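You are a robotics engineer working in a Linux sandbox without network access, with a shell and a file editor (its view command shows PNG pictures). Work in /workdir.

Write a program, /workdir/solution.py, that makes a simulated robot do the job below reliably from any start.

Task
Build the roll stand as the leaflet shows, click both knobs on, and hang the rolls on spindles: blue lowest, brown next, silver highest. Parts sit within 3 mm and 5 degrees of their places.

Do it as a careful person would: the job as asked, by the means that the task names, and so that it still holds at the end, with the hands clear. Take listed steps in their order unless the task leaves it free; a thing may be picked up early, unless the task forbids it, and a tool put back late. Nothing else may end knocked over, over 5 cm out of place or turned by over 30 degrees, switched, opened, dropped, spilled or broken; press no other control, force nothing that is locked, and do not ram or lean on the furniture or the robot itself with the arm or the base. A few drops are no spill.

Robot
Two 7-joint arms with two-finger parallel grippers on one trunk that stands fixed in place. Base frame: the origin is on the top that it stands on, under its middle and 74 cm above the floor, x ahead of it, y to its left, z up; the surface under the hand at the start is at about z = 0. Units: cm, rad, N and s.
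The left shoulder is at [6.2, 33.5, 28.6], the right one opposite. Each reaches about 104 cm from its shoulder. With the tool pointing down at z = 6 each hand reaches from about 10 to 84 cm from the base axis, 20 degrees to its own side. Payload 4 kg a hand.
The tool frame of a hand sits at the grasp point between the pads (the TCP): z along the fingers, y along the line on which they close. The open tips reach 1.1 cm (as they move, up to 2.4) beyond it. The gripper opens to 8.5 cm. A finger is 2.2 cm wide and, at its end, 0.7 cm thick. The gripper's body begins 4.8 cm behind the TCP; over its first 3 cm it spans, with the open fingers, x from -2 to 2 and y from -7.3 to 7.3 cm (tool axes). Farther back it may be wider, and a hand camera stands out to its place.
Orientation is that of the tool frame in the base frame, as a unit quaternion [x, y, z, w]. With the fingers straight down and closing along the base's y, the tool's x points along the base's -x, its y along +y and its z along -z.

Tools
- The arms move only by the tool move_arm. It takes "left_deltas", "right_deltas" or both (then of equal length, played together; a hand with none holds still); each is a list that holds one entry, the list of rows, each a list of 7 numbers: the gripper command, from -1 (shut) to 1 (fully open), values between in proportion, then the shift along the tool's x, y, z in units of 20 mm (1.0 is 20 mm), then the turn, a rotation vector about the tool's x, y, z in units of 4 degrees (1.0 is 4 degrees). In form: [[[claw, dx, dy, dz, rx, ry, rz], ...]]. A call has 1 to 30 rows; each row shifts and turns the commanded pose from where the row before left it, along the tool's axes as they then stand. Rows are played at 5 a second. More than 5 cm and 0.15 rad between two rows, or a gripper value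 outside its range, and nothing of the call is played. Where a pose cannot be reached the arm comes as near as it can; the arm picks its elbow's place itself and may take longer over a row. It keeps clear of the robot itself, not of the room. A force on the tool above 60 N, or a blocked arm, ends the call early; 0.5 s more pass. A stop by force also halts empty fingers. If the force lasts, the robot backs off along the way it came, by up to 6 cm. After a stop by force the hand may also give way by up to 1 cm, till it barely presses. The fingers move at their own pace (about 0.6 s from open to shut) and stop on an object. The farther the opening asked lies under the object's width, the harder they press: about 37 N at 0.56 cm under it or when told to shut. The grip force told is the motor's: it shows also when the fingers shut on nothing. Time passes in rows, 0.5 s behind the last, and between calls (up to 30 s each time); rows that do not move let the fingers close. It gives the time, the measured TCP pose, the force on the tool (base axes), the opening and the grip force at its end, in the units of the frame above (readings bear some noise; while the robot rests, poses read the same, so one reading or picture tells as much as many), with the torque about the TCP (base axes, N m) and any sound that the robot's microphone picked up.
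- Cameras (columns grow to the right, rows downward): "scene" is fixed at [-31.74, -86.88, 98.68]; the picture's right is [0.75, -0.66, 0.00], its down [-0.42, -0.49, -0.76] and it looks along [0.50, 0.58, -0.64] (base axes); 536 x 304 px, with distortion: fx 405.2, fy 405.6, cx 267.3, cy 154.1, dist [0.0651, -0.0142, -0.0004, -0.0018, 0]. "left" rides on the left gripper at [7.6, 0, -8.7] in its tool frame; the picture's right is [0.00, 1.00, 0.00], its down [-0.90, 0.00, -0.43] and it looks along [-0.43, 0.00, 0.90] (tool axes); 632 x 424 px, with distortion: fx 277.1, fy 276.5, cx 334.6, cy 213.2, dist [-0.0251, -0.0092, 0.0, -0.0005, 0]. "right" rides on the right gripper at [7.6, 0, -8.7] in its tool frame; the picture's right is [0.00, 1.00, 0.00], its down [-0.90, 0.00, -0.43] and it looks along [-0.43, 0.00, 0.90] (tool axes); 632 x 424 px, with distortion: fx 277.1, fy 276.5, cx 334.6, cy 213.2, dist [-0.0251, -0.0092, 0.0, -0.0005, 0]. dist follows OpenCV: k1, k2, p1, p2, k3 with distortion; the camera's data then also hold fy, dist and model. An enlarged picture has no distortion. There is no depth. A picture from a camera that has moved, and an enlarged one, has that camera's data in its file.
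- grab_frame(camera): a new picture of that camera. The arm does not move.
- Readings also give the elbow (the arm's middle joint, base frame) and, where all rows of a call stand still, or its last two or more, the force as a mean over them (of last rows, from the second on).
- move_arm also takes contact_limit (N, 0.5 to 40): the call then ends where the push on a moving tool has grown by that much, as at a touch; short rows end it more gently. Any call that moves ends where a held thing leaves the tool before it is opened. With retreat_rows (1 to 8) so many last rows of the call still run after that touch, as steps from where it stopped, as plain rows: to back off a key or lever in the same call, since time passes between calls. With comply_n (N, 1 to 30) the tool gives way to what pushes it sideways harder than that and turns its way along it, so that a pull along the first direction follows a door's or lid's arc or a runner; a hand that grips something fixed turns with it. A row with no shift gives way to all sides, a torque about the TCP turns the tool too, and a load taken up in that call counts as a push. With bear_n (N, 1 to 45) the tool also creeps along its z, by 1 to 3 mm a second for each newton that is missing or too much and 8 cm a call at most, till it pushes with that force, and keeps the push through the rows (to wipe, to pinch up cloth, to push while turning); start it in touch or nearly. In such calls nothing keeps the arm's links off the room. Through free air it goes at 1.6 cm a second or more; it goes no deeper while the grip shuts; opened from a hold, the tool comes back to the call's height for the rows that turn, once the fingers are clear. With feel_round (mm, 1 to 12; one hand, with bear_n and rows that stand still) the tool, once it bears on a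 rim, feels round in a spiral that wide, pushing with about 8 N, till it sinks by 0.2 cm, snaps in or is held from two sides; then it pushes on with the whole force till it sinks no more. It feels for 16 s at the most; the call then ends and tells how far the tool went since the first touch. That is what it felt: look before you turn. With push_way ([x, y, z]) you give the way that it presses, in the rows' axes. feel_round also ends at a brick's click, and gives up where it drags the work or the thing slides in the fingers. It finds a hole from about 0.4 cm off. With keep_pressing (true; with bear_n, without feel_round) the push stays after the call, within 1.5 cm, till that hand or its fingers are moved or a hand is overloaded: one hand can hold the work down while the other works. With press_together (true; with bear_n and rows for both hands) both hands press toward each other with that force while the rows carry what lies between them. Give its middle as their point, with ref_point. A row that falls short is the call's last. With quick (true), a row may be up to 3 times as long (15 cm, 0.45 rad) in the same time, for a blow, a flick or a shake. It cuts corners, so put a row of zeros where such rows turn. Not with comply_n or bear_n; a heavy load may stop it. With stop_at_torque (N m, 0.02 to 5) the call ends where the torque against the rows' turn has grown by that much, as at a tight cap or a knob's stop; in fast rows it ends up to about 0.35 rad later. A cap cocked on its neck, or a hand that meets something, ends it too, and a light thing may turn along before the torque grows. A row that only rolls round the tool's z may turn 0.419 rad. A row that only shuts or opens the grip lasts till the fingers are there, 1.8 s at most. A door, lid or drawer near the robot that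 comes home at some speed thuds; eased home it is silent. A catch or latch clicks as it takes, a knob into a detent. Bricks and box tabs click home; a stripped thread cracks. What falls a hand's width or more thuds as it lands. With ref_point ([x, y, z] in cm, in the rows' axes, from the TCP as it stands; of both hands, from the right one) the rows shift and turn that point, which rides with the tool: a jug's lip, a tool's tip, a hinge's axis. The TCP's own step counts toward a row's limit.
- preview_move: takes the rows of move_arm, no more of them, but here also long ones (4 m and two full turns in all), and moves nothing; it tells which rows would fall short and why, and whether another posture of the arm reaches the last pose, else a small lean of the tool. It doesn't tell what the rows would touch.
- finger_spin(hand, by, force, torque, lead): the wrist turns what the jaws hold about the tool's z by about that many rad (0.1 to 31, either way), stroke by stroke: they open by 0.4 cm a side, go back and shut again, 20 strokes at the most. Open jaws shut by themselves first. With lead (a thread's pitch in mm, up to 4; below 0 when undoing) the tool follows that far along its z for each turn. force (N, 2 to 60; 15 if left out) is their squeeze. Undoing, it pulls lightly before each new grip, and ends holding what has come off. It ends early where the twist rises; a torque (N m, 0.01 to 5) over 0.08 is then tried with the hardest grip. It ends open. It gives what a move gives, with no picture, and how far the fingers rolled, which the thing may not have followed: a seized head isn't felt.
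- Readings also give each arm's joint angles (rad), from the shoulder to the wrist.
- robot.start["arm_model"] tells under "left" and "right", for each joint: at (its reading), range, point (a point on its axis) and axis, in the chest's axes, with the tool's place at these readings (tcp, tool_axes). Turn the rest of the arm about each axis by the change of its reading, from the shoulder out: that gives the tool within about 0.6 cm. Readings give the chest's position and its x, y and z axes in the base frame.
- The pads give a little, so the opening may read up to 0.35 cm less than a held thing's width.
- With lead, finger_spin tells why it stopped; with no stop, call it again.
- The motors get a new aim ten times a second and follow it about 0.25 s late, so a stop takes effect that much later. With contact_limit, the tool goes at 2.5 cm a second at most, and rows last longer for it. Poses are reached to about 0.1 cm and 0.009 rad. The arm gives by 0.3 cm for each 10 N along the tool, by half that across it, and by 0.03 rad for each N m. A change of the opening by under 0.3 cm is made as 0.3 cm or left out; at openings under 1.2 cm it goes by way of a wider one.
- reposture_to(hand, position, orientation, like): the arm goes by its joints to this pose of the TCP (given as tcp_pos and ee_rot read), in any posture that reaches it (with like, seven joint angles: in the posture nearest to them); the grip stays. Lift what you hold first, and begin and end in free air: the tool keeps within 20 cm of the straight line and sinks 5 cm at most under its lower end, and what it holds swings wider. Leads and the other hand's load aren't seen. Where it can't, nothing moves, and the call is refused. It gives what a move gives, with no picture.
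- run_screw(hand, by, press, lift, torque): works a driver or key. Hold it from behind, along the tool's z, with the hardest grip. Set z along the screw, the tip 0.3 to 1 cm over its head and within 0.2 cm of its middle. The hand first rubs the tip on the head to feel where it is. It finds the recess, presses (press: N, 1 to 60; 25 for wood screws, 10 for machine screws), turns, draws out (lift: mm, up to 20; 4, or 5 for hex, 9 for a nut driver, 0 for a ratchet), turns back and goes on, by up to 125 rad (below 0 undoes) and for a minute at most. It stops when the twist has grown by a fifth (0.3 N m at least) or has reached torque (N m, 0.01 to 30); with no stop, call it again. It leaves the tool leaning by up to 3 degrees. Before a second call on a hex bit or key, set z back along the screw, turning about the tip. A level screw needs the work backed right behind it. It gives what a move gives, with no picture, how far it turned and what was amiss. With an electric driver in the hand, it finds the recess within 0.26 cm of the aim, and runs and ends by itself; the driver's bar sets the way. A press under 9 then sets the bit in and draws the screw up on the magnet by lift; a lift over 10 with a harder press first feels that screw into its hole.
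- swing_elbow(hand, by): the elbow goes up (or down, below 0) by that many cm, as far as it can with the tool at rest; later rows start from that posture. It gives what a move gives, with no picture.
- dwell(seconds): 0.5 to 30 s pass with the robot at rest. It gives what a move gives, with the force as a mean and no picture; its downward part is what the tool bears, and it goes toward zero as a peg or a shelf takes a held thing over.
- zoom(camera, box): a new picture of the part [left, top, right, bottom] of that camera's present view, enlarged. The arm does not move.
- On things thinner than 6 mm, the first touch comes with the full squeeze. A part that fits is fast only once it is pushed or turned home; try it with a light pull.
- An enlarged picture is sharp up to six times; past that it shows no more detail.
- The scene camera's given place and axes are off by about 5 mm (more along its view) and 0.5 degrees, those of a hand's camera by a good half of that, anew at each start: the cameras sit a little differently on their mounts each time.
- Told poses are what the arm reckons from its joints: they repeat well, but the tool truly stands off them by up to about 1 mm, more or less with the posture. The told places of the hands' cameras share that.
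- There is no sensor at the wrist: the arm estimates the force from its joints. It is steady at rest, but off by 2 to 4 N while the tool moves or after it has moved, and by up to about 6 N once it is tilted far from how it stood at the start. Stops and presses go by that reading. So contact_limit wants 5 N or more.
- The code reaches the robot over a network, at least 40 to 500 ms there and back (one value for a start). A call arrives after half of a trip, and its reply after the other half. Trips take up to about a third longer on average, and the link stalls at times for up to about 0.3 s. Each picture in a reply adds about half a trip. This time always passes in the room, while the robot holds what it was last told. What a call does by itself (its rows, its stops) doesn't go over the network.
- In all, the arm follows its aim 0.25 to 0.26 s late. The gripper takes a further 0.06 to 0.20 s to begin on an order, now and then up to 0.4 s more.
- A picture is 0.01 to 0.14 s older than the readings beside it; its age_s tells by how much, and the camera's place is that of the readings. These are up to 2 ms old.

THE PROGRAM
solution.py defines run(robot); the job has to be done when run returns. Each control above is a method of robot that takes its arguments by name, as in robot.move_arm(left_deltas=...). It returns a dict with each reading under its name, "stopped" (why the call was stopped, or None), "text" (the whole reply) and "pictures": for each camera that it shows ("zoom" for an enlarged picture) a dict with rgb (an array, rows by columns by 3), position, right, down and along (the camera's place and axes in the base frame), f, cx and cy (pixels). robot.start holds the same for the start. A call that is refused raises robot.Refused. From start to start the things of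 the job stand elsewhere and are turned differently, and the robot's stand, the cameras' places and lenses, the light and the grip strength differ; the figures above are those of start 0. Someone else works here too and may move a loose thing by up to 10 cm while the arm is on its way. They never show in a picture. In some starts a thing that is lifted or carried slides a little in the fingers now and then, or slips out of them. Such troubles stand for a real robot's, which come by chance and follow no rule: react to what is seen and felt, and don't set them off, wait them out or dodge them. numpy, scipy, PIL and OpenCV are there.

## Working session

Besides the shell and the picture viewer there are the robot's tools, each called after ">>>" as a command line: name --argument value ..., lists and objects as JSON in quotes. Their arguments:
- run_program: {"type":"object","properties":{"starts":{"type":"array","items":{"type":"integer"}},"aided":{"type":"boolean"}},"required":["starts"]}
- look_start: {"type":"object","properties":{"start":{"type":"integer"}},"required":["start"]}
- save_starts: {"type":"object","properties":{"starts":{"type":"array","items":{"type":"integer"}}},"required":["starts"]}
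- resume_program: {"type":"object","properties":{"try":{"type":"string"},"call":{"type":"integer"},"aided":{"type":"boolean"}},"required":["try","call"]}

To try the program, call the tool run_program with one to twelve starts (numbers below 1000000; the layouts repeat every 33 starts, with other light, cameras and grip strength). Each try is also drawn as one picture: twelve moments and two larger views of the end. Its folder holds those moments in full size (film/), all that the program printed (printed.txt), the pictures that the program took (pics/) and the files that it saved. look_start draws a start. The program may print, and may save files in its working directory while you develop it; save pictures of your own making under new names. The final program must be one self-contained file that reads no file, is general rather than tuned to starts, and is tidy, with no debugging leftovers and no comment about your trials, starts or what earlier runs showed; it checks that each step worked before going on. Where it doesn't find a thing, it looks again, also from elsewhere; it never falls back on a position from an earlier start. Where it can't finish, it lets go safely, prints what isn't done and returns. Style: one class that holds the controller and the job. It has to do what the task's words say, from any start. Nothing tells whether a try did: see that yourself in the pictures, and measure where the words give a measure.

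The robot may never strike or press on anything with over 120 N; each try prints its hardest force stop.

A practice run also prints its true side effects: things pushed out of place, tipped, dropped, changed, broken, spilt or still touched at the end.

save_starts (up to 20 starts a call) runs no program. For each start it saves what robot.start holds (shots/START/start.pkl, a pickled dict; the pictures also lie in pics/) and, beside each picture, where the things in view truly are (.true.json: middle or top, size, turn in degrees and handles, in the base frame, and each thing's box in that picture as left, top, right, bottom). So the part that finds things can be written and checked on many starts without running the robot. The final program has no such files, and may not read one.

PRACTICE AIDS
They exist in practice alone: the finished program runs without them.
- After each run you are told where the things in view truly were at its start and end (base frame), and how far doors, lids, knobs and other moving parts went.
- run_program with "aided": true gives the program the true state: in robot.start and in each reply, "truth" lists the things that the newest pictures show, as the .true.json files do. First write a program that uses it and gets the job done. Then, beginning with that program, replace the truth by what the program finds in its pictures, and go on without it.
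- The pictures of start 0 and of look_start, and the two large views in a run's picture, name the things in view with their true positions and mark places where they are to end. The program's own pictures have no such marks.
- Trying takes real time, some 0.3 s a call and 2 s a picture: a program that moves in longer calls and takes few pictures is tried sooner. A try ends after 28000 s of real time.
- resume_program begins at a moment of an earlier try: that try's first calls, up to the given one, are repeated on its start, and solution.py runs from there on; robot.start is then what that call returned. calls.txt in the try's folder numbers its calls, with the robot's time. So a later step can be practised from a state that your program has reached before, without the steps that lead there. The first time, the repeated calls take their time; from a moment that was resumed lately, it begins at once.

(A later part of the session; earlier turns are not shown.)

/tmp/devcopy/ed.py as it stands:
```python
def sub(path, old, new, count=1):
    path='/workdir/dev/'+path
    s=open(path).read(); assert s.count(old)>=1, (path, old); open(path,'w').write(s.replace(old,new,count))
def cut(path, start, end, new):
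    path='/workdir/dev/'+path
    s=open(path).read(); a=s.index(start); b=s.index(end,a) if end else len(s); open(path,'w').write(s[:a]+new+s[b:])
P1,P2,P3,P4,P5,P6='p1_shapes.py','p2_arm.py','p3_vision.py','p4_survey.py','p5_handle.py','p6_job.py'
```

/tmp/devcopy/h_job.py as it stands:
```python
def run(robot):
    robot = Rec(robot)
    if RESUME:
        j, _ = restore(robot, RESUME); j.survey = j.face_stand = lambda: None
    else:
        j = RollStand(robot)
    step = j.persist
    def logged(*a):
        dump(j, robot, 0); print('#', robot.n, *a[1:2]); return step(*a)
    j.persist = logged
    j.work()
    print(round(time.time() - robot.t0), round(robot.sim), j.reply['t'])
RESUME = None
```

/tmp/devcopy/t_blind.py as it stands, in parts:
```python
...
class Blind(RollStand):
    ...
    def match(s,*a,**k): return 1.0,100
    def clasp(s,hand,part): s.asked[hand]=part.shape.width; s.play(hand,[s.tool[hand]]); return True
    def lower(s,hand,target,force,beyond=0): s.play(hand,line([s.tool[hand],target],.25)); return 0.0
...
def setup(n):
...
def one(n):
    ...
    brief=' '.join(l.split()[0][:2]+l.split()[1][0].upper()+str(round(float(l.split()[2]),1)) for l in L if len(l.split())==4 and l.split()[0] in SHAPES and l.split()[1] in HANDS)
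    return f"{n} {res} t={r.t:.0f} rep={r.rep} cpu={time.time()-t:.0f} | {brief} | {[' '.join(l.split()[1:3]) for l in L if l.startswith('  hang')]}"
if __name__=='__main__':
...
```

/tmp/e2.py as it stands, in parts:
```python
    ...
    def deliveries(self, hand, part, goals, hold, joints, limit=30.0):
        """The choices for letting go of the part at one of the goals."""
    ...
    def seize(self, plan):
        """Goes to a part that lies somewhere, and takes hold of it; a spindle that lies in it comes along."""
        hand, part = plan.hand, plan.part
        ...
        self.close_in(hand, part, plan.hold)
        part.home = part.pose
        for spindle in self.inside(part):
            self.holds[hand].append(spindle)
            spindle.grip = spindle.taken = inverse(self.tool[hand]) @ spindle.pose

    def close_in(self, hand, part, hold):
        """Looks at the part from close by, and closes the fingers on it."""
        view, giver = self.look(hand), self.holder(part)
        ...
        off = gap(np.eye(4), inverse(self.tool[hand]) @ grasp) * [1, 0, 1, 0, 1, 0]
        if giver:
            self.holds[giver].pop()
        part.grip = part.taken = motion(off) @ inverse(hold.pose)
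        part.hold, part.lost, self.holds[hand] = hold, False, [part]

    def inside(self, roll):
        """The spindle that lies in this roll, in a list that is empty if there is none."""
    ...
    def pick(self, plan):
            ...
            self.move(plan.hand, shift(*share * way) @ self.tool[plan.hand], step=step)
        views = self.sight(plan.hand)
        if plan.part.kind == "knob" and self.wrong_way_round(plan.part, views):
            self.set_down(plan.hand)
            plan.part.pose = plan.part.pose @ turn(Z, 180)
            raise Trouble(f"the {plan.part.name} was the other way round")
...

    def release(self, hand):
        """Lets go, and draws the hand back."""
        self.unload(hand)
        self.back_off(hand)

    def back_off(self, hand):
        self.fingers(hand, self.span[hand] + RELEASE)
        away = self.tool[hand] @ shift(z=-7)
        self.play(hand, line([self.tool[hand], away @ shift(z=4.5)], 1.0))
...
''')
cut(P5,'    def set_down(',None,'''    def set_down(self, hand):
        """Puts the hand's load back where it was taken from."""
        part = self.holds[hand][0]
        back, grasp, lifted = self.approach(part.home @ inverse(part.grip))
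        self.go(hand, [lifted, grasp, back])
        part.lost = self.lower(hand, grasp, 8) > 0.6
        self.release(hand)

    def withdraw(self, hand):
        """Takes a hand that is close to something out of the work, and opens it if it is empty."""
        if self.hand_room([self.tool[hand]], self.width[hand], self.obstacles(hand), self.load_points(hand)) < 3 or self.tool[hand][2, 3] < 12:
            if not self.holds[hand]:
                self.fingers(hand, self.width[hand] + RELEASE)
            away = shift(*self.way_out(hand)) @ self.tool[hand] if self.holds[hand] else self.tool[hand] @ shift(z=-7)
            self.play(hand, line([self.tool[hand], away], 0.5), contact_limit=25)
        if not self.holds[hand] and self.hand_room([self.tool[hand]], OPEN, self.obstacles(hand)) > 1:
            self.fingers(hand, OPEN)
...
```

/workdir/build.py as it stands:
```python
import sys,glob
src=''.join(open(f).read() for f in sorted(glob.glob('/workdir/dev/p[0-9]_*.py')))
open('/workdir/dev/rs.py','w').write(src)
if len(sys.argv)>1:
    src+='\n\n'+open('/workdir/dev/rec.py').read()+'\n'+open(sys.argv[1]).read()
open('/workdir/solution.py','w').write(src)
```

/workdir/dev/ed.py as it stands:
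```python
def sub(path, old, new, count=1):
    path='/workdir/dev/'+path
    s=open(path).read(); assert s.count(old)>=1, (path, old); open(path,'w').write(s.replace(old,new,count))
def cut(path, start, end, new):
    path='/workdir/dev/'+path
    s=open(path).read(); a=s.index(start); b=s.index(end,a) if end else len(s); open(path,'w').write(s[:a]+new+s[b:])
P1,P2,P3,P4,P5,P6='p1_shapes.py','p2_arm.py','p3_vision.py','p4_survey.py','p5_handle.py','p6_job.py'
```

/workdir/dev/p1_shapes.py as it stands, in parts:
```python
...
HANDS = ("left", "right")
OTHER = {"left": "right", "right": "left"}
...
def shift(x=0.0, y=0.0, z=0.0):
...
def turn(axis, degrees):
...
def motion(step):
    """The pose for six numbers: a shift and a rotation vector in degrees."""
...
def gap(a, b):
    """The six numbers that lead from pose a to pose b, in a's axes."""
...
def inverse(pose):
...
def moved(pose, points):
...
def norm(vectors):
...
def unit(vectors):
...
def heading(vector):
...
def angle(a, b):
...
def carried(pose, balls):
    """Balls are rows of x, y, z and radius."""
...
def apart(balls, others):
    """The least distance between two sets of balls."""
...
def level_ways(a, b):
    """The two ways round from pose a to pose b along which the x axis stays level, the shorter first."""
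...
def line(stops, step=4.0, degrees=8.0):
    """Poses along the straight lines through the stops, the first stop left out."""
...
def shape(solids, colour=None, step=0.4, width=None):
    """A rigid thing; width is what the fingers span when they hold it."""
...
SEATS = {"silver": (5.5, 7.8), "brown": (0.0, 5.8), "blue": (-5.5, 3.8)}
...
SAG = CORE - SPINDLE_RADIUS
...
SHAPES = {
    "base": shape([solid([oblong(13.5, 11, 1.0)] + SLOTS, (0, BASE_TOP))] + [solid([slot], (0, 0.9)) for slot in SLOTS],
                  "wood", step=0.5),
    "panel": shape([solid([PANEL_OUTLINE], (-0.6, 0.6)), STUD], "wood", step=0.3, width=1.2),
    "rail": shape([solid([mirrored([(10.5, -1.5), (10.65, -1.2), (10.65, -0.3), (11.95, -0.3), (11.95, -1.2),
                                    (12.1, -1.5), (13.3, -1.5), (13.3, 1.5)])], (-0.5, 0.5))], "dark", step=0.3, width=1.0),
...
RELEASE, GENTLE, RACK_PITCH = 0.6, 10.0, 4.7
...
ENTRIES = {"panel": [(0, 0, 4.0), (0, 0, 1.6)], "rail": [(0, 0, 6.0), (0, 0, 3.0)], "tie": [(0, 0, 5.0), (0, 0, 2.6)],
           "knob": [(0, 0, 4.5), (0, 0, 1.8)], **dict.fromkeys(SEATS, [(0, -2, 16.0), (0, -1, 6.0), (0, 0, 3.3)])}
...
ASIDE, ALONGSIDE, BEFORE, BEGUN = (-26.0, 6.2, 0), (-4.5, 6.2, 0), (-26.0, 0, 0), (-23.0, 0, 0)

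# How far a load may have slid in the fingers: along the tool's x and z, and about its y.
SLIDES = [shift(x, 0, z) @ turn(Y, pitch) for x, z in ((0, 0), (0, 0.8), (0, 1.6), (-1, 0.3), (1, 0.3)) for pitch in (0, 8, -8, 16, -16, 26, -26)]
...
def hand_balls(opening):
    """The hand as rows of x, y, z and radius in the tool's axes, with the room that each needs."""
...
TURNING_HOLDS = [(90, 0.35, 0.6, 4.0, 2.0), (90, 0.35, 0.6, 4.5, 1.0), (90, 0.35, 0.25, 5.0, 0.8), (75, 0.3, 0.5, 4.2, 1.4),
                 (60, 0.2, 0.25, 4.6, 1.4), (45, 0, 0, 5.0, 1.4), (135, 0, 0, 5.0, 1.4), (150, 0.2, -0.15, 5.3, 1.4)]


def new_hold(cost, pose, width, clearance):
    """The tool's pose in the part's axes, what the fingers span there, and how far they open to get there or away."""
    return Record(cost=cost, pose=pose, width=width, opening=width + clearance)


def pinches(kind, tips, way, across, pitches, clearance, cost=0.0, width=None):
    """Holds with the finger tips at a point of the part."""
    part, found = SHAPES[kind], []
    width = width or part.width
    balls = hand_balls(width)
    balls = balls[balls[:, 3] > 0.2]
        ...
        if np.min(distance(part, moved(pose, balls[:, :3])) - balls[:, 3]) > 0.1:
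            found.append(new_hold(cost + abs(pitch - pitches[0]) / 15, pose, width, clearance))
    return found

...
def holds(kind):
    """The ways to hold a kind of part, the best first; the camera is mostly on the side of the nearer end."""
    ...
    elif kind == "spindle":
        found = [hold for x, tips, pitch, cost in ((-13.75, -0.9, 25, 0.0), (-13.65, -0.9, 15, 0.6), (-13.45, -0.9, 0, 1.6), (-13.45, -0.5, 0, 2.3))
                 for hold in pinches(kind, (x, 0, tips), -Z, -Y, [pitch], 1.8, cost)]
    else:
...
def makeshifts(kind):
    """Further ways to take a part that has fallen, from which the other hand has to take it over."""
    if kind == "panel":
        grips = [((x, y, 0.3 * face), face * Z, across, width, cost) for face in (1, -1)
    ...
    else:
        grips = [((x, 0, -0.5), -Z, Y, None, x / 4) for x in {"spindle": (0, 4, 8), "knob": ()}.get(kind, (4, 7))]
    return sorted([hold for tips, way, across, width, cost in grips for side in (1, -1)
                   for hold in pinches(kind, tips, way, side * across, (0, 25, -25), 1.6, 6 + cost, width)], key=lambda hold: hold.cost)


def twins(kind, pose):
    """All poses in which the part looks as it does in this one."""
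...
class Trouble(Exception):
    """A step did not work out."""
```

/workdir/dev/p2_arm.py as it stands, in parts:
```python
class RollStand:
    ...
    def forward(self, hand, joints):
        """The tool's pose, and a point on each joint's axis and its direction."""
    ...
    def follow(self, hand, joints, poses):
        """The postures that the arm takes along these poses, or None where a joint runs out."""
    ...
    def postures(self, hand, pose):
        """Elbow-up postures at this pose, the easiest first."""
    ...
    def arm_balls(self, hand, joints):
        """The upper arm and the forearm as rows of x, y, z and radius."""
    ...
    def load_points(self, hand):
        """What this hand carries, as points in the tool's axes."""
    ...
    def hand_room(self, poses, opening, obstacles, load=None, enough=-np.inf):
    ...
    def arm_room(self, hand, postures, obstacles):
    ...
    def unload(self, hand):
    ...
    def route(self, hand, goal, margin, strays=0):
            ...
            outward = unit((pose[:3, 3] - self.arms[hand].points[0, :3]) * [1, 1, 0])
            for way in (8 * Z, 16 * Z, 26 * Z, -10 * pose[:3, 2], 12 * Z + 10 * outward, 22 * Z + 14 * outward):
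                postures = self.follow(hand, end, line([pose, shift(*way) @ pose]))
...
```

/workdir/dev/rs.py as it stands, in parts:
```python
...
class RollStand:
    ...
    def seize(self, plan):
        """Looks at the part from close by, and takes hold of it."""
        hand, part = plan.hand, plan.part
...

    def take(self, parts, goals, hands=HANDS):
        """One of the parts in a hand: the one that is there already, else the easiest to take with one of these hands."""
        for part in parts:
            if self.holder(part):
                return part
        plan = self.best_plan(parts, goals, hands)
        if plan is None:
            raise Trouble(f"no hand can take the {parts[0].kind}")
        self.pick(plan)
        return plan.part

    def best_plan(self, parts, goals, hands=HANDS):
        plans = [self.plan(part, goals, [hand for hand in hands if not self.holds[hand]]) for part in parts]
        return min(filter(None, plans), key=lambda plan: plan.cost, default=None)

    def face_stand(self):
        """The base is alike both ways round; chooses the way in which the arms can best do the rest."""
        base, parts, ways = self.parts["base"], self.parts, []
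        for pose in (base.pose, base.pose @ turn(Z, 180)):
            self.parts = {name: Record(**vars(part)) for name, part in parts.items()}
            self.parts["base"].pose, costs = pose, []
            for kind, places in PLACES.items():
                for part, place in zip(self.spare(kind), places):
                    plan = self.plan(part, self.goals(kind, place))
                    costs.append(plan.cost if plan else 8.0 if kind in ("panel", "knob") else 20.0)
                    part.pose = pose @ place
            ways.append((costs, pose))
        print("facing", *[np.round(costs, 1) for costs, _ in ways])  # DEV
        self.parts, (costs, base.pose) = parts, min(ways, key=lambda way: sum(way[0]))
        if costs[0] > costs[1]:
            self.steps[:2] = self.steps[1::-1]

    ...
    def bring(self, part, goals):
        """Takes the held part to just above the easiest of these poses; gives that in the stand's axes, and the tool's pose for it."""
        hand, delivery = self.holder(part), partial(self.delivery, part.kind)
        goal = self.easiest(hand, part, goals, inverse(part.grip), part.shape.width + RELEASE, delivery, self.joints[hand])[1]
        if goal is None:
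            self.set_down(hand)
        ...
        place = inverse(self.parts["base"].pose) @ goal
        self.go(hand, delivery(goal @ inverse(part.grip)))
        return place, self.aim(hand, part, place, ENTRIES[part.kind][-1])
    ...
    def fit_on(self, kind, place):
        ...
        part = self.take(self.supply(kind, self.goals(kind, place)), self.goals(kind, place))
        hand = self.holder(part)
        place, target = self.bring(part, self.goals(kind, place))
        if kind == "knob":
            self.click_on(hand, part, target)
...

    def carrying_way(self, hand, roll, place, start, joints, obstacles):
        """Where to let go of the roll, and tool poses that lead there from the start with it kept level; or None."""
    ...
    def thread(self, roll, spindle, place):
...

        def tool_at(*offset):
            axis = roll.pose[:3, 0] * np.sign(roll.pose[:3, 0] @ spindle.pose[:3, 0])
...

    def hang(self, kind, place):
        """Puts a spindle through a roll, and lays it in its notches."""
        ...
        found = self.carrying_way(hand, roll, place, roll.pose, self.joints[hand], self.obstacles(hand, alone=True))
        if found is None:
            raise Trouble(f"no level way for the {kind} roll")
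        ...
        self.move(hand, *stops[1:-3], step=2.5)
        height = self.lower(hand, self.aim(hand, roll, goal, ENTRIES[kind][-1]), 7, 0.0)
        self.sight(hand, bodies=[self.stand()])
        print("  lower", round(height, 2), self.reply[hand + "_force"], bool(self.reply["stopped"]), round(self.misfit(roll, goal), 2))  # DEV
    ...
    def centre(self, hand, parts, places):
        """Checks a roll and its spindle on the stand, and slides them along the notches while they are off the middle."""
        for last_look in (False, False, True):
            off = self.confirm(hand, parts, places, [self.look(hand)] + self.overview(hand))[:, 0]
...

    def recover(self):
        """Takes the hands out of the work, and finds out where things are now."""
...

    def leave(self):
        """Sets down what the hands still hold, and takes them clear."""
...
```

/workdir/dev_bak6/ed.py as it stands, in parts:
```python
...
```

```bash
cd /workdir/dev; export PYTHONPATH=/workdir/dev; python3 /tmp/e2.py && cat > /tmp/e3.py <<'EOF'
from ed import *
sub(P1,'''    return sorted([hold for tips, way, across, width, cost in grips for side in (1, -1)
                   for hold in pinches(kind, tips, way, side * across, (0, 25, -25), 1.6, 6 + cost, width)], key=lambda hold: hold.cost)
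''','''    found = [hold for tips, way, across, width, cost in grips for side in (1, -1)
             for hold in pinches(kind, tips, way, side * across, (0, 25, -25), 1.6, 4 + cost, width)]
    return sorted(found + holds(kind), key=lambda hold: hold.cost)
''')
sub(P1,'''    """Further ways to take a part that has fallen, from which the other hand has to take it over."""
    if kind == "panel":''','''    """All ways to take a part that has fallen, also those from which the other hand has to take it over."""
    if kind == "knob":
        return []
    if kind == "panel":''')
sub(P1,'''for x in {"spindle": (0, 4, 8), "knob": ()}.get(kind, (4, 7))]''','''for x in (0, 4, 7.5)]''')
sub(P1,'''def twins(kind, pose):''','''def easiest(choices):
    return min(choices, key=lambda choice: choice[0], default=(np.inf, None, None))


def twins(kind, pose):''')
sub(P5,'''        part.home = part.pose
        for spindle in self.inside(part):
            self.holds[hand].append(spindle)
            spindle.grip = spindle.taken = inverse(self.tool[hand]) @ spindle.pose
''','''        part.home = part.pose
''')
sub(P5,'''takes hold of it; a spindle that lies in it comes along."""''','''takes hold of it."""''')
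sub(P5,'''"""Looks at the part from close by, and closes the fingers on it."""''','''"""Looks at the part from close by, and closes the fingers on it; a spindle that lies in it comes along."""''')
sub(P5,'''        if giver:
            self.holds[giver].pop()
        part.grip = part.taken = motion(off) @ inverse(hold.pose)
        part.hold, part.lost, self.holds[hand] = hold, False, [part]
''','''        part.hold, part.lost, self.holds[hand] = hold, False, [part] + self.inside(part)
        for each in self.holds[hand]:
            each.grip = each.taken = motion(off) @ inverse(part.pose @ hold.pose) @ each.pose
        if giver:
            del self.holds[giver][-len(self.holds[hand]):]
''')
sub(P5,'''        views = self.sight(plan.hand)
        if plan.part.kind == "knob"''','''        views = self.sight(plan.hand)
        if self.inside(plan.part):
            self.show(plan.hand)
        if plan.part.kind == "knob"''')
cut(P5,'    def release(','        away = self.tool[hand] @ shift(z=-7)','''    def release(self, hand):
        self.back_off(hand, self.unload(hand)[0].hold.width)

    def back_off(self, hand, width):
        """Opens the fingers from this width, and draws the hand back."""
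        self.fingers(hand, width + RELEASE)
''')
cut(P5,'    def set_down(','    def withdraw(','''    def set_down(self, hand):
        """Puts the hand's load back where it was taken from, or if that will not do on a free part of the bench."""
        part, load, obstacles = self.holds[hand][0], self.load_points(hand), self.obstacles(hand, alone=True)
        height = -moved(self.hanging(hand), load)[:, 2].min()
        spots = (shift(x, y, height) @ turn(Z, yaw) @ self.hanging(hand)
                 for y, x, yaw in itertools.product((0, 12, -12, 24, -24, 36, -36), (16, 50, 24), (-90, 90, 180, 0)))
        free = (tool for tool in spots if self.hand_room([shift(z=2) @ tool], self.width[hand], obstacles, load) > 1.5)
        for tool in itertools.chain([part.home @ inverse(part.grip)], free):
            stops = self.approach(tool)[::-1]
            if self.hand_room(stops, self.width[hand], obstacles) > -0.4 and self.posture_for(hand, stops, obstacles) is not None:
                self.go(hand, stops)
                part.lost = self.lower(hand, tool, 8) > 0.6
                return self.release(hand)
        raise Trouble(f"there is no place to set down the {part.name}")

''')
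open('/workdir/dev/'+P5,'a').write('''
    # ------------------------------------------------------------ both hands together

    def hands_clear(self, part, way):
        """Whether the other hand can go this way, given in the held part's axes, past the hand that holds it."""
        hand, back = self.holder(part), inverse(part.grip)
        own = [carried(back @ shift(z=z), hand_balls(round(self.width[hand] + RELEASE, 1))) for z in (0, -7)]
        own += [np.pad(moved(back @ roll.grip, roll.shape.points), ((0, 0), (0, 1))) for roll in self.holds[hand][:-1] if roll is not part]
        return all(apart(np.vstack(own), carried(stop, hand_balls(round(way.opening, 1)))) > 0.4 for stop in line(way.stops, 3.5)[::-1])

    def meetings(self, part, ways):
        """Poses for the held part high between the arms, each with one of the ways, those first that suit both arms best."""
        side, found = 1 if self.holder(part) == "left" else -1, []
        for way, spin, yaw in itertools.product(ways, range(0, 360, 15), range(10, 360, 20)):
            pose = turn(Z, yaw) @ turn(X, spin)
            tools = pose @ inverse(part.grip), pose @ way.stops[-2]
            wrists = [moved(tool, -18 * Z) for tool in tools]
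            cost = way.cost + sum(angle(tool[:3, 2], -Z) ** 2 for tool in tools) / 900 + angle(wrists[0] - wrists[1], side * Y) / 30
            found += [(cost + more, (x, side * y, z), pose, way) for x, y, z, more in MEETING_SPOTS]
        return [(shift(*spot) @ pose, way) for _, spot, pose, way in heapq.nsmallest(400, found, key=lambda item: item[0])]

    def meet(self, part, ways, onward):
        """Takes the held part up between the arms, and the other hand to the start of one of these ways to it; gives that way.

        From the holding hand's pose and posture, onward gives the stops by which it goes on afterwards, or None if it cannot.
        """
        hand = self.holder(part)
        other, obstacles = OTHER[hand], {each: self.obstacles(each, alone=True) for each in HANDS}
        for pose, way in self.meetings(part, list(itertools.islice(filter(partial(self.hands_clear, part), ways), 6))):
            tool, stops = pose @ inverse(part.grip), [pose @ stop for stop in way.stops]
            room = min(self.hand_room(poses, self.width[each], obstacles[each], self.load_points(each))
                       for each, poses in ((hand, [tool]), (other, stops)))
            joints = self.posture_for(other, stops, obstacles[other]) if room > 2 else None
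            for posture in self.postures(hand, tool)[:3] if joints is not None else []:
                near = np.vstack([self.arm_balls(other, each) for each in self.follow(other, joints, line(stops, 3.0))[::-4]])
                if apart(near, self.arm_balls(hand, posture)) > 3 and (further := onward(tool, posture)) is not None:
                    print("  meet", pose[:3, 3], *[round(angle(each[:3, 2], -Z)) for each in (tool, stops[0])], round(heading(pose[:3, 0])))  # DEV
                    self.make_way(hand, [posture])
                    self.travel(hand, posture, further, alone=True)
                    self.travel(other, joints, stops[1:], alone=True)
                    return way
        raise Trouble(f"the hands cannot meet at the {part.name}")

    def takeovers(self, part, goals):
        """The ways in which the other hand can take hold of the held part, those first that are good for the goals."""
        taker, later = OTHER[self.holder(part)], []
        for hold in makeshifts(part.kind):
            ways = []
            for twin in twins(part.kind, part.pose)[::3 if part.kind in SEATS or part.kind == "spindle" else 1]:
                grasp = inverse(part.pose) @ twin @ hold.pose
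                stops = [grasp @ shift(z=-13), grasp @ shift(z=-7), grasp]
                if self.holds[OTHER[taker]][0] is not part:
                    stops.append(shift(np.sign(grasp[0, 3]) * 26) @ grasp)
                ways.append(Record(cost=hold.cost, stops=stops, opening=hold.opening, hold=hold, twin=inverse(part.pose) @ twin))
            ways = [way for way in ways if self.hands_clear(part, way)]
            if ways and self.suits(taker, part, goals, hold):
                yield from ways
            else:
                later += [Record(**{**vars(way), "cost": way.cost + 8}) for way in ways]
        yield from later

    def suits(self, hand, part, goals, hold):
        """Whether this is a proper hold, and one with which the hand can bring the part to one of the goals."""
        return hold.proper and (not goals or any(self.deliveries(hand, part, goals, hold, self.joints[hand])))

    def hand_over(self, part, goals):
        """The other hand takes over the held part in the air; a spindle it draws out of its roll."""
        giver, width = self.holder(part), part.hold and part.hold.width
        taker, obstacles = OTHER[giver], self.obstacles(giver, alone=True)

        def onward(tool, posture):
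            stops = [tool, tool @ shift(z=-7)]
            return stops if self.passable(giver, posture, stops, obstacles) else None

        way = self.meet(part, self.takeovers(part, goals), onward)
        self.fingers(taker, way.opening)
        part.grip, part.taken, part.pose = part.grip @ way.twin, part.taken @ way.twin, part.pose @ way.twin
        self.move(taker, part.pose @ way.hold.pose @ shift(z=-7))
        self.close_in(taker, part, way.hold)
        if self.holds[giver]:
            outward = part.pose[:3, 0] * np.sign(way.hold.pose[0, 3])
            if self.play(taker, line([self.tool[taker], shift(*26 * outward) @ self.tool[taker]], 1.0), contact_limit=10):
                self.release(taker)
                part.lost = True
                raise Trouble("the spindle does not come out of the roll")
        else:
            self.back_off(giver, width)
        self.sight(taker)
''')
sub(P1,'''def new_hold(cost, pose, width, clearance):
    """The tool's pose in the part's axes, what the fingers span there, and how far they open to get there or away."""
    return Record(cost=cost, pose=pose, width=width, opening=width + clearance)
''','''def new_hold(cost, pose, width, clearance, proper=True):
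    """The tool's pose in the part's axes, what the fingers span there, and how far they open to get there or away."""
    return Record(cost=cost, pose=pose, width=width, opening=width + clearance, proper=proper)
''')
sub(P1,'''cost=0.0, width=None):
    """Holds with the finger tips at a point of the part."""
    part, found = SHAPES[kind], []
    width = width or part.width
''','''cost=0.0, width=None):
    """Holds with the finger tips at a point of the part; with a width of their own they are only makeshifts."""
    part, found, proper = SHAPES[kind], [], width is None
    width = width or part.width
''')
sub(P1,'pose, width, clearance))\n    return found','pose, width, clearance, proper))\n    return found')
sub(P1,'-Z, Y, None, x / 4)','-Z, Y, SHAPES[kind].width, x / 4)')
sub(P1,'''# How far a load may have slid''','''# Where the hands may meet, with y towards the side of the one that holds the part, and the cost.
MEETING_SPOTS = [(x, y, z, abs(x - 34) / 30 + abs(y - 14) / 30 + (z - 25) / 8) for x in (34, 42, 28) for y in (16, 6, 26, -4) for z in (25, 31)]

# How far a load may have slid''')

# ---- p6
cut(P6,'    def take(','    def face_stand(','''    def take(self, parts, goals, hands=HANDS):
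        """One of the parts, held for the goals by one of these hands: the one in hand already, a strayed one, or the easiest."""
        parts = list(filter(self.holder, parts)) or [part for part in parts if part.strayed] or parts
        part = parts[0]
        if not self.holder(part):
            plan = self.best_plan(parts, goals, hands)
            for hand in HANDS:
                if plan is None and self.holds[hand]:
                    self.set_down(hand)
                    raise Trouble(f"the {hand} hand is needed for the {part.kind}")
            if (plan := plan or self.best_plan(parts, [], HANDS, makeshifts)) is None:
                raise Trouble(f"no hand can take the {part.kind}")
            self.pick(plan)
            part = plan.part
        for last_chance in (False, False, part.kind == "knob" or True):
            hand = self.holder(part)
            if part.kind == "knob" or hand in hands and self.suits(hand, part, goals, self.present_hold(part)):
                return part
            if not last_chance:
                self.hand_over(part, goals)
        raise Trouble(f"neither hand gets a good hold on the {part.name}")

    @staticmethod
    def present_hold(part):
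        return Record(**{**vars(part.hold), "pose": inverse(part.grip)})

    def best_plan(self, parts, goals, hands=HANDS, ways=holds):
        plans = [self.plan(part, goals, [hand for hand in hands if not self.holds[hand]], ways) for part in parts]
        return min(filter(None, plans), key=lambda plan: plan.cost, default=None)

''')
sub(P6,'(False, False, part.kind == "knob" or True)','(False, False, True)')
sub(P6,'''        hand, delivery = self.holder(part), partial(self.delivery, part.kind)
        goal = self.easiest(hand, part, goals, inverse(part.grip), part.shape.width + RELEASE, delivery, self.joints[hand])[1]
''','''        hand = self.holder(part)
        goal = easiest(self.deliveries(hand, part, goals, self.present_hold(part), self.joints[hand]))[1]
''')
sub(P6,'self.go(hand, delivery(goal @ inverse(part.grip)))','self.go(hand, self.delivery(part.kind, goal @ inverse(part.grip)))')
cut(P6,'    def carrying_way(','        def tool_at(','''    def carrying_way(self, roll, place, tool, joints):
        """Where to let go of the held roll, and poses that lead there from this pose and posture with it kept level; or None."""
        hand, hold, goals = self.holder(roll), self.present_hold(roll), self.goals(roll.kind, place)
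        load = moved(roll.grip, np.vstack([SHAPES[kind].points[::12] for kind in ("spindle", roll.kind)]))
        obstacles = self.obstacles(hand, alone=True)
        choices = [choice for side in (1, -1) for choice in
                   self.deliveries(hand, roll, [goal for goal in goals if side * goal[:3, 0] @ goals[0][:3, 0] > 0], hold, joints)]
        for _, goal, _ in sorted(choices, key=lambda choice: choice[0]):
            stops = self.delivery(roll.kind, goal @ hold.pose)
            for way in level_ways(tool @ roll.grip, stops[0] @ roll.grip):
                way = [pose @ hold.pose for pose in way]
                if self.hand_room(way, hold.opening, obstacles, load, 1.0) >= 1.0 and self.passable(hand, joints, way + stops[1:], obstacles):
                    return goal, way + stops[1:]
        return None

    def thread(self, roll, spindle, place):
        """Pushes the spindle through the roll until both ends stand out alike, and leaves it lying there."""
        hand, other, ways = self.holder(spindle), self.holder(roll), []
        for flip in (0, 180):
            stops = [turn(Z, flip) @ shift(*at) @ inverse(spindle.grip) for at in (ASIDE, ALONGSIDE, ASIDE, BEFORE, (0, 0, 0))]
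            ways.append(Record(cost=0.0, stops=stops + [stops[-1] @ shift(z=-7)], opening=spindle.hold.width + RELEASE))
        self.meet(roll, ways, lambda tool, posture: (self.carrying_way(roll, place, tool, posture) or (None, None))[1])

''')
cut(P6,'    def hang(','        if found is None:','''    def roll_hand(self, roll, place):
        """The hand that is to hang the roll."""
        for hand in HANDS:
            if self.holds[hand]:
                return hand if self.holds[hand][0] is roll else OTHER[hand]
        return min(HANDS, key=lambda hand: self.effort(hand, roll, place))

    def hang(self, kind, place):
        """Puts a spindle through a roll, and lays it in its notches."""
        roll = self.parts[kind]
        hand = self.roll_hand(roll, place)
        if not self.inside(roll) and any(spindle.strayed for spindle in self.spare("spindle")):
            self.take(self.spare("spindle"), [], [OTHER[hand]])
        self.take([roll], self.goals(kind, place), [hand])
        if not any(abs((inverse(roll.pose) @ spindle.pose)[0, 3]) < 0.3 for spindle in self.inside(roll)):
            self.thread(roll, self.take(self.spare("spindle"), [], [OTHER[hand]]), place)
        spindle, grip = self.holds[hand][1], roll.grip
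        found = self.carrying_way(roll, place, self.tool[hand], self.joints[hand])
''')
sub(P6,'''        height = self.lower(hand, self.aim(hand, roll, goal, ENTRIES[kind][-1]), 7, 0.0)
''','''        target = self.aim(hand, roll, goal, ENTRIES[kind][-1])
        if norm(gap(grip, roll.grip)[3:]) > 8:
            raise Trouble(f"the {kind} roll has swung round in the fingers, and its spindle may have slid")
        height = self.lower(hand, target, 7, 0.0)
''')
cut(P6,'    def recover(','    def leave(','''    def recover(self, afresh):
        """Takes the hands out of the work, and finds out where things are now; to start afresh it sets down what they hold."""
        for hand in HANDS:
            self.withdraw(hand)
        for hand in HANDS:
            if self.holds[hand] and not self.holds[OTHER[hand]]:
                self.show(hand)
        self.find_stand()
        for part in sorted(self.parts.values(), key=lambda part: part.kind == "spindle"):
            if part.lost:
                self.find_again(part)
        for hand in HANDS:
            if afresh and self.holds[hand]:
                self.set_down(hand)

    def persist(self, step, *arguments, tries=8):
        """Does one step, and after a trouble tries it again; tells whether it worked."""
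        self.stand_checked = False
        for attempt in range(tries):
            try:
                if attempt:
                    self.recover(afresh=attempt % 3 == 0)
                step(*arguments)
                return True
            except Trouble as trouble:
                print(f"Trouble: {trouble}.")
        return False

''')
EOF
python3 /tmp/e3.py && cd /workdir && python3 build.py dev/h_job.py && cd dev && python3 - <<'EOF'
from util import *
for k in SHAPES:
    if SHAPES[k].width: print(k,len(holds(k)),len(makeshifts(k)))
for rk in SEATS:
  for h in holds(rk)[:4]:
    own=carried(h.pose,hand_balls(round(h.width+.6,1)))
    print(rk,h.cost,h.pose[:3,3].round(2),h.pose[:3,2].round(2),[[round(apart(own,carried(turn(Z,f)@s.pose,hand_balls(2.2))),1) for s in holds('spindle')] for f in (0,180)])
EOF
```

```text
Traceback (most recent call last):
  File "<stdin>", line 1, in <module>
  File "/workdir/dev/util.py", line 1, in <module>
    import pickle, cv2, numpy as np, sys
ModuleNotFoundError: No module named 'cv2'
```

```bash
cd /workdir/dev; echo $PYTHONPATH; python3 - <<'EOF'
from util import *
for k in SHAPES:
    if SHAPES[k].width: print(k,len(holds(k)),len(makeshifts(k)))
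for rk in SEATS:
  for h in holds(rk)[:5]:
    own=carried(h.pose,hand_balls(round(h.width+.6,1)))
    print(rk,h.cost,h.pose[:3,3].round(2),h.pose[:3,2].round(2),[[round(float(apart(own,carried(turn(Z,f)@s.pose,hand_balls(2.2)))),1) for s in holds('spindle')] for f in (0,180)])
EOF
```

```text
panel 10 48
rail 12 84
tie 12 84
knob 30 0
spindle 4 22
silver 30 48
brown 30 48
blue 30 48
silver 0.0 [0.   0.   0.94] [ 0.  0. -1.] [[3.6, 1.2, -2.7, -2.7], [-0.5, -2.7, -3.3, -3.2]]
silver 0.7 [0.   0.   1.44] [ 0.  0. -1.] [[3.5, 1.1, -2.5, -2.7], [-0.7, -3.1, -3.3, -3.3]]
silver 1.0 [-0.37  0.    0.89] [ 0.26  0.   -0.97] [[0.4, -1.7, -4.4, -4.3], [2.7, 0.2, -2.9, -2.6]]
silver 1.0 [0.37 0.   0.89] [-0.26  0.   -0.97] [[6.7, 4.3, 0.5, 0.6], [-2.9, -3.3, -4.4, -4.3]]
silver 1.7 [-0.37  0.    1.39] [ 0.26  0.   -0.97] [[0.5, -1.9, -4.4, -4.4], [2.7, 0.1, -3.3, -3.0]]
brown 0.0 [0.   0.   0.84] [ 0.  0. -1.] [[3.6, 1.2, -2.7, -2.7], [-0.5, -2.6, -3.3, -3.2]]
brown 0.7 [0.   0.   1.34] [ 0.  0. -1.] [[3.5, 1.2, -2.6, -2.7], [-0.7, -3.0, -3.3, -3.3]]
brown 1.0 [-0.35  0.    0.79] [ 0.26  0.   -0.97] [[0.4, -1.7, -4.3, -4.3], [2.6, 0.2, -2.8, -2.7]]
brown 1.0 [0.35 0.   0.79] [-0.26  0.   -0.97] [[6.7, 4.3, 0.5, 0.7], [-2.9, -3.3, -4.3, -4.3]]
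brown 1.7 [-0.35  0.    1.29] [ 0.26  0.   -0.97] [[0.6, -1.8, -4.4, -4.3], [2.7, 0.1, -3.2, -2.9]]
blue 0.0 [0.   0.   0.87] [ 0.  0. -1.] [[3.6, 1.2, -2.7, -2.7], [-0.5, -2.6, -3.3, -3.2]]
blue 0.7 [0.   0.   1.37] [ 0.  0. -1.] [[3.5, 1.1, -2.6, -2.7], [-0.7, -3.1, -3.3, -3.3]]
blue 1.0 [-0.35  0.    0.82] [ 0.26  0.   -0.97] [[0.4, -1.7, -4.3, -4.3], [2.6, 0.2, -2.8, -2.6]]
blue 1.0 [0.35 0.   0.82] [-0.26  0.   -0.97] [[6.7, 4.3, 0.5, 0.7], [-2.9, -3.3, -4.3, -4.3]]
blue 1.7 [-0.35  0.    1.32] [ 0.26  0.   -0.97] [[0.6, -1.8, -4.4, -4.3], [2.7, 0.1, -3.3, -2.9]]
```

```bash
cd /workdir/dev; python3 - <<'EOF'
from ed import *
sub(P1,'''        found = [hold for x, tips, pitch, cost in ((-13.75, -0.9, 25, 0.0), (-13.65, -0.9, 15, 0.6), (-13.45, -0.9, 0, 1.6), (-13.45, -0.5, 0, 2.3))
                 for hold in pinches(kind, (x, 0, tips), -Z, -Y, [pitch], 1.8, cost)]''',
'''        found = [hold for x, tips, pitch, cost in SPINDLE_HOLDS for hold in pinches(kind, (x, 0, tips), -Z, -Y, [pitch], 1.8, cost)]''')
sub(P1,'''def new_hold(''','''# Holds at a spindle's end: where the tips are, how far the hand leans outward, and the cost.
SPINDLE_HOLDS = [(-13.75, -0.9, 25, 0.0), (-13.65, -0.9, 15, 0.8), (-13.55, -0.22, 25, 1.2), (-13.45, -0.9, 0, 3.0), (-13.45, -0.5, 0, 3.5)]


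def new_hold(''')
sub(P1,'''(150, 0.2, -0.15, 5.3, 1.4)]


# Holds at''','''(150, 0.2, -0.15, 5.3, 1.4)]

# Holds at''')
sub(P6,'''        for flip in (0, 180):
            stops = [turn(Z, flip) @ shift(*at) @ inverse(spindle.grip) for at in (ASIDE, ALONGSIDE, ASIDE, BEFORE, (0, 0, 0))]
            ways.append(Record(cost=0.0, stops''','''        for spin, flip in itertools.product((0, 45, 80), (0, 180)):
            stops = [turn(Z, flip) @ turn(X, -spin) @ shift(*at) @ inverse(spindle.grip) for at in (ASIDE, ALONGSIDE, ASIDE, BEFORE, (0, 0, 0))]
            ways.append(Record(cost=spin / 30, stops''')
sub('t_blind.py','def clasp(s,hand,part): s.asked[hand]=part.shape.width;','def clasp(s,hand,part,width): s.asked[hand]=width;')
sub('t_blind.py',"if l.startswith('  hang')]}\"","if l.startswith('  hang')]} {[' '.join(l.split()[-3:]) for l in L if l.startswith('  meet')]}\"")
EOF
cd /workdir && python3 build.py dev/h_job.py && cd dev && OMP_NUM_THREADS=1 timeout 560 python3 t_blind.py 0 1 2 3 4 5
```

```text
0 OK t=418 rep=5 cpu=220 | paL1.8 paL1.2 raR0.7 tiR0.9 knR1.0 knL3.8 siR4.2 spL2.3 brL3.0 spR2.0 blL4.0 spR1.9 | ['54.0 0.3', '27.0 0.3', '20.0 2.5'] ['0 15 -90', '0 15 90', '0 15 90']
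1 OK t=392 rep=4 cpu=212 | paL1.6 paL2.8 raR0.8 tiR0.4 knR0.8 knL1.2 siL4.0 spR1.8 brL2.0 spR1.9 blL4.2 spR2.3 | ['70.0 0.3', '45.0 0.3', '20.0 2.5'] ['0 15 90', '0 15 90', '0 25 90']
2 OK t=393 rep=2 cpu=236 | paL1.9 paL1.4 raR0.5 tiR0.7 knL0.9 knL3.0 siL5.1 spR1.9 brL2.1 spR1.9 blL4.2 spR1.9 | ['54.0 0.3', '45.0 0.3', '20.0 2.5'] ['0 15 90', '0 15 90', '0 15 90']
3 OK t=444 rep=5 cpu=178 | paL2.0 paL1.5 raR0.6 tiR0.5 knR1.1 knR6.5 siR4.8 spL1.9 brL1.9 spR2.1 blL4.6 spR2.3 | ['54.0 0.3', '45.0 0.3', '20.0 2.5'] ['0 15 -90', '0 15 90', '0 15 90']
```

```bash
cd /workdir; for r in runs/022* runs/023*; do echo $r $(grep "^  hang" $r/verbose.txt | awk '{print $2"/"$3}') $(grep -E "^(silver|brown|blue|spindle) (left|right)" $r/verbose.txt | awk '{print substr($1,1,2)$3}'); done; grep -A22 "^blue" runs/023_start129/verbose.txt | tail -32 | cut -c1-170; cat /tmp/blind_0.txt | tail -20 | cut -c1-150
```

```text
runs/022_start113
runs/022_start116
runs/023_start102
runs/023_start103 54.0/0.3 14.0/2.5 si3.07 sp2.05 br3.26 sp2.0 bl5.6 bl7.82 sp2.07 sp1.79
runs/023_start111 65.0/0.3 si4.9 sp1.77
runs/023_start118 55.0/0.3 35.0/0.3 27.0/2.5 si8.95 sp2.24 br1.74 sp2.08 bl2.97 sp2.04 sp2.29
runs/023_start122 45.0/0.3 35.0/0.3 20.0/2.5 si7.57 sp4.16 br1.82 sp1.7 bl3.44 sp1.95
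runs/023_start129 55.0/0.3 35.0/0.3 27.0/2.5 si5.59 si6.9 sp1.44 br1.68 sp1.49 bl3.13 sp1.6
  bore 0.77 1.01  bore 0.78 1.24 examine knob 2 2 [0.53 0.33 0.32 0.31 0.25 0.26 0.31 0.3  0.3  0.33 0.33 0.31 0.37 0.3 ] [ 22.27 -10.51   2.06] [0. 0. 1.]
  bore 0.95 1.09  bore 0.95 1.18# 45
facing [1.2 0.8 0.4 0.4 3.4 0.8 5.5 1.7 3.2] [1.8 1.3 0.4 0.8 3.5 1.2 5.8 1.8 3.2]
# 45 panel
panel left 1.27 110.4
 pick panel 1 left [-0.04  0.02 -0.02 -0.1  -0.17 -0.23] 0.41 81
  hand [-0.17  0.04 -0.06  0.21 -0.12] 0.50
  hand [-0.19  0.04 -0.04  0.51 -0.15] 0.34 [ 0.03 -0.08  0.03  0.   -0.2 ] 0.55
  stand 0.54
  hand [-0.18  0.04 -0.05  0.47 -0.12] 0.36 [ 0.   -0.01  0.01 -0.07  0.06] 0.56
--
blue left 3.13 752.6
 pick blue left [-0.02 -0.04  0.12  0.   -0.15  0.02] 0.64 50
  (0.33 4.03 19.4)  hand [-0.07  0.06 -0.13 -0.24 -0.02] 0.41
spindle right 1.6 789.0
 pick spindle 3 right [ 0.11 -0.03  0.09  0.    0.15  0.2 ] 0.41 33
  hand [ 0.03  0.05 -0.1   0.45 -0.06] 0.25
  hand [-0.16  0.06 -0.25  0.53 -0.12] 0.30 [ 0.07  0.06 -0.15 -0.38  0.03] 0.31
  hand [-0.   -0.   -0.01  0.01 -0.01] 0.30 [ 0.01  0.   -0.02 -0.07 -0.02] 0.31
  begun 0.37 0.37 None
  hand [ 0.05  0.01 -0.06 -0.69 -0.03] 0.47 [ 0.08 -0.02 -0.19 -1.94  0.01] 0.16
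  thread [-0.08 -0.05 -0.36  0.    0.99 -0.01] [0.1, -1.3, 0.1]
  hang 27.0 2.5 845.8
  hand [ 0.02 -0.03  0.05 -0.26  0.09] 0.49 [ 0.07  0.04  0.02 -0.27 -0.11] 0.45
  stand 0.33
  hand [ 0.02 -0.02 -0.02 -0.62  0.03] 0.52 [-0.03  0.05 -0.01 -0.2  -0.06] 0.45
  stand 0.35
  hand [ 0.02 -0.03 -0.01 -0.62  0.06] 0.53 [ 0.01 -0.01  0.02 -0.22  0.05] 0.32
  lower 0.08 [1.1, 0.9, 1.2] False 0.15
  confirm blue 0.51 0.19 [ 0.03 -0.04  0.17  0.19 -0.14  0.09]
  confirm spindle 3 0.3 0.14 [-0.07  0.12 -0.01  0.19  0.14 -0.01]
The stand is built and the three rolls hang on it.
 pick blue left [0. 0. 0. 0. 0. 0.] 1.0 100
  hand [0. 0. 0. 0. 0.] 1.00
spindle right 1.88 364
 pick spindle 1 right [0. 0. 0. 0. 0. 0.] 1.0 100
  hand [0. 0. 0. 0. 0.] 1.00
  meet [34. 16. 25.] 0 15 90
  hand [0. 0. 0. 0. 0.] 1.00 [0. 0. 0. 0. 0.] 1.00
  hand [0. 0. 0. 0. 0.] 1.00 [0. 0. 0. 0. 0.] 1.00
  begun 1.0 1.0 None
  hand [0. 0. 0. 0. 0.] 1.00 [0. 0. 0. 0. 0.] 1.00
  thread [ 0.007  0.012 -0.004 -0.    -0.003 -0.007] [0, 0, 0]
  hang 20.0 2.5 400
  hand [0. 0. 0. 0. 0.] 1.00 [0. 0. 0. 0. 0.] 1.00
  stand 1.00
  hand [0. 0. 0. 0. 0.] 1.00 [0. 0. 0. 0. 0.] 1.00
  stand 1.00
  hand [0. 0. 0. 0. 0.] 1.00 [0. 0. 0. 0. 0.] 1.00
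  lower 0.0 [0, 0, 0] False 0.0
  confirm blue 1.0 0.0 [ 0. -0. -0.  0. -0. -0.]
  confirm spindle 1 1.0 0.0 [ 0. -0.  0.  0. -0. -0.]grep: runs/022_start113/verbose.txt: No such file or directory
grep: runs/022_start113/verbose.txt: No such file or directory
grep: runs/022_start116/verbose.txt: No such file or directory
grep: runs/022_start116/verbose.txt: No such file or directory
```

```bash
cd /workdir/dev; cat > t_fall.py <<'EOF'
"""Kinematic dry run of taking fallen parts."""
from t_blind import *
def build(j,upto):
    for kind,place in j.steps[:upto]:
        part=j.spare(kind)[0]; part.place=place
        if kind in SEATS: j.spare('spindle')[0].place=shift(z=SAG)@place
    j.stand()
def case(a):
    what,n=a; out=io.StringIO(); t=time.time(); rng=np.random.default_rng(n)
    with contextlib.redirect_stdout(out):
        try:
            r,j=setup(n); j.look_inside=lambda *a:None
            k={'panel':rng.integers(2),'rail':2,'tie':3,'spindle':7,'both':7}[what]; build(j,k); kind,place=j.steps[k]
            part=j.spare(kind if what!='spindle' else what)[0]; part.strayed=True
            rest={'panel':shift(z=.6)@turn(X,180*rng.integers(2)),'rail':shift(z=.5),'tie':shift(z=1.4)@turn(X,90),'spindle':shift(z=.8),'both':shift(z=2.2)}[what]
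            for _ in range(5000):
                up=2*(rng.random()<.3 and what=='panel' and k==0)
                part.pose=(shift(*j.parts['base'].pose[:2,3],2) if up else shift(rng.uniform(12,52),rng.uniform(-35,35)))@turn(Z,rng.uniform(0,360))@rest@shift(*-part.shape.middle*[1,1,0])
                ob=j.obstacles('left',[part],alone=True); pts=moved(part.pose,part.shape.points[::4])
                if up or j.room(np.c_[pts+[0,0,.6],0*pts[:,0]],ob)>.5: break
            if what=='both':
                s=j.spare('spindle')[0]; s.pose=shift(z=-SAG)@part.pose@shift(rng.uniform(-6,6)); s.strayed=True
            print('AT',part.pose[:3,3].round(),round(heading(part.pose[:3,0])))
            (j.hang if kind in SEATS else j.fit_on)(kind,place); res='OK'
        except Trouble as e: res='TROUBLE '+str(e)
        except Exception: res=traceback.format_exc()[-700:]
    L=out.getvalue().splitlines(); open(f'/tmp/fall_{what}{n}.txt','w').write(out.getvalue())
    return f"{what} {n} {res} t={r.t:.0f} cpu={time.time()-t:.0f} | "+' ; '.join(' '.join(l.split()) for l in L if l.startswith(('AT','  meet','  hang')) or l.split()[0] in SHAPES)
if __name__=='__main__':
    with Pool(2) as p:
        for s in p.imap(case,[(w,int(n)) for w in sys.argv[1].split(',') for n in sys.argv[2:]]): print(s,flush=True)
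EOF
OMP_NUM_THREADS=1 timeout 570 python3 t_fall.py panel,rail,tie,spindle,both 1 2
```

```text
panel 1 OK t=53 cpu=2 | AT [34. 19. 3.] -89 ; panel left 5.38 0.0 ; meet [34. 16. 25.] 45 45 -10
panel 2 TROUBLE no hand can take the panel t=0 cpu=1 | AT [ 12. -33. 1.] -100
rail 1 OK t=62 cpu=3 | AT [ 20. -29. 0.] -52 ; rail left 5.64 0.0 ; meet [34. 16. 25.] 45 45 10
rail 2 TROUBLE no clear way for the right arm t=14 cpu=4 | AT [12. 23. 0.] 40 ; rail right 5.43 0.0 ; meet [ 34. -16. 25.] 45 45 -170
tie 1 OK t=71 cpu=4 | AT [ 20. -29. 1.] -52 ; tie left 4.44 0.0 ; meet [34. 16. 25.] 45 45 10
tie 2 OK t=59 cpu=6 | AT [12. 23. 1.] 40 ; tie right 4.23 0.0 ; meet [ 34. -16. 25.] 45 45 -170
spindle 1 OK t=81 cpu=50 | AT [ 20. -29. 1.] -52 ; spindle right 3.95 0.0 ; brown left 4.19 13 ; meet [34. 16. 25.] 0 25 90 ; hang 8.0 2.5 64
spindle 2 OK t=87 cpu=22 | AT [12. 23. 1.] 40 ; spindle right 5.2 0.0 ; brown left 2.06 16 ; meet [34. 16. 25.] 15 30 130 ; hang 45.0 0.3 70
both 1 OK t=100 cpu=41 | AT [ 20. -29. 2.] -52 ; brown left 5.26 0.0 ; meet [34. 16. 25.] 0 26 -90 ; meet [34. 16. 25.] 0 25 90 ; hang 8.0 2.5 83
both 2 OK t=88 cpu=18 | AT [ 20. -31. 2.] 99 ; brown left 4.39 0.0 ; meet [34. 16. 25.] 0 26 -90 ; meet [34. 16. 25.] 0 25 90 ; hang 27.0 0.3 71
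```

```bash
cd /workdir/dev; cat > /tmp/d1.py <<'EOF'
import sys; sys.path.insert(0,'/workdir/dev')
import t_fall
from t_fall import *
orig=Blind.travel
def tr(s,hand,goal,*a,**k):
    try: orig(s,hand,goal,*a,**k)
    except Trouble:
        ob=s.obstacles(hand)
        sys.stderr.write(f"{hand} {s.joints[hand]} -> {goal}\n tools {s.tool['left'][:3,3]} {s.tool['right'][:3,3]}\n")
        for q in (s.joints[hand],goal): sys.stderr.write(f"{s.hand_room([s.forward(hand,q)[0]],s.width[hand],ob,s.load_points(hand))} {s.arm_room(hand,[q],ob)}\n")
        raise
Blind.travel=tr
print(case(('rail',2)))
EOF
OMP_NUM_THREADS=1 python3 /tmp/d1.py
```

```text
rail 2 TROUBLE no clear way for the right arm t=14 cpu=4 | AT [12. 23. 0.] 40 ; rail right 5.43 0.0 ; meet [ 34. -16. 25.] 45 45 -170right [ 1.2    0.82  -0.548  1.463  0.472  0.992  1.968] -> [-0.323  0.153 -0.094  2.185 -0.734  1.27  -2.343]
 tools [44. 34. 30.] [ 9.313 20.358  9.639]
1.5235916335807778 3.7035438384644026
17.17250024244191 11.485198998746633
```

```bash
cd /workdir/dev; python3 - <<'EOF'
from ed import *
sub(P2,'''            for way in (8 * Z, 16 * Z, 26 * Z, -10 * pose[:3, 2], 12 * Z + 10 * outward, 22 * Z + 14 * outward):''',
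'''            inward = (36, 0, 30) - pose[:3, 3]
            for way in (8 * Z, 16 * Z, 26 * Z, -10 * pose[:3, 2], 12 * Z + 10 * outward, 22 * Z + 14 * outward, 10 * unit(inward), 0.7 * inward):''')
EOF
cd /workdir && python3 build.py dev/h_job.py && cd dev && OMP_NUM_THREADS=1 timeout 570 python3 t_fall.py panel,rail 2 3 4 5 6 7 8 9 10 11
```

```text
panel 2 TROUBLE no hand can take the panel t=0 cpu=1 | AT [ 12. -33. 1.] -100
panel 3 OK t=69 cpu=5 | AT [19. 6. 1.] 88 ; panel right 7.41 0.0 ; meet [ 34. -16. 25.] 45 47 -30
panel 4 OK t=59 cpu=3 | AT [ 20. -15. 1.] -93 ; panel right 5.71 0.0 ; meet [ 34. -16. 25.] 45 45 170
panel 5 OK t=58 cpu=3 | AT [11. 6. 1.] 113 ; panel right 7.19 0.0 ; meet [ 34. -16. 25.] 45 47 -150
panel 6 OK t=50 cpu=3 | AT [26. 28. 3.] 19 ; panel right 5.11 0.0 ; meet [ 34. -16. 25.] 45 52 -170
panel 7 TROUBLE no hand can take the panel t=0 cpu=7 | AT [19. 5. 1.] -148
panel 8 TROUBLE no hand can take the panel t=0 cpu=7 | AT [ 39. -29. 1.] -135
panel 9 OK t=48 cpu=2 | AT [ 36. -15. 3.] -143 ; panel right 5.36 0.0 ; meet [ 34. -16. 25.] 45 45 170
panel 10 OK t=46 cpu=2 | AT [10. 10. 1.] 122 ; panel left 5.59 0.0 ; meet [34. 16. 25.] 45 45 -10
panel 11 OK t=46 cpu=2 | AT [38. 7. 3.] 50 ; panel left 5.22 0.0 ; meet [34. 16. 25.] 45 45 -170
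rail 2 TROUBLE no clear way for the right arm t=14 cpu=4 | AT [12. 23. 0.] 40 ; rail right 5.43 0.0 ; meet [ 34. -16. 25.] 45 45 -170
rail 3 TROUBLE no hand can take the rail t=0 cpu=1 | AT [25. 16. 0.] 1
rail 4 OK t=59 cpu=3 | AT [ 18. -12. 0.] -77 ; rail right 5.62 0.0 ; meet [ 34. -16. 25.] 45 45 -170
rail 5 OK t=55 cpu=3 | AT [17. 29. 0.] -68 ; rail right 5.56 0.0 ; meet [ 34. -16. 25.] 45 45 -10
rail 6 OK t=45 cpu=2 | AT [12. -8. 0.] 86 ; rail right 6.66 0.0 ; meet [ 34. -16. 25.] 45 45 -170
rail 7 OK t=54 cpu=3 | AT [41. -3. 0.] -92 ; rail right 5.49 0.0 ; meet [ 34. -16. 25.] 45 45 -10
rail 8 TROUBLE no hand can take the rail t=0 cpu=1 | AT [43. 3. 0.] 94
rail 9 OK t=60 cpu=3 | AT [ 12. -22. 0.] -78 ; rail left 6.59 0.0 ; meet [34. 6. 25.] 45 45 30
rail 10 OK t=54 cpu=3 | AT [15. 0. 0.] -109 ; rail left 5.57 0.0 ; meet [34. 16. 25.] 45 45 10
rail 11 OK t=43 cpu=2 | AT [ 16. -15. 0.] 80 ; rail right 5.73 0.0 ; meet [ 34. -16. 25.] 45 45 -10
```

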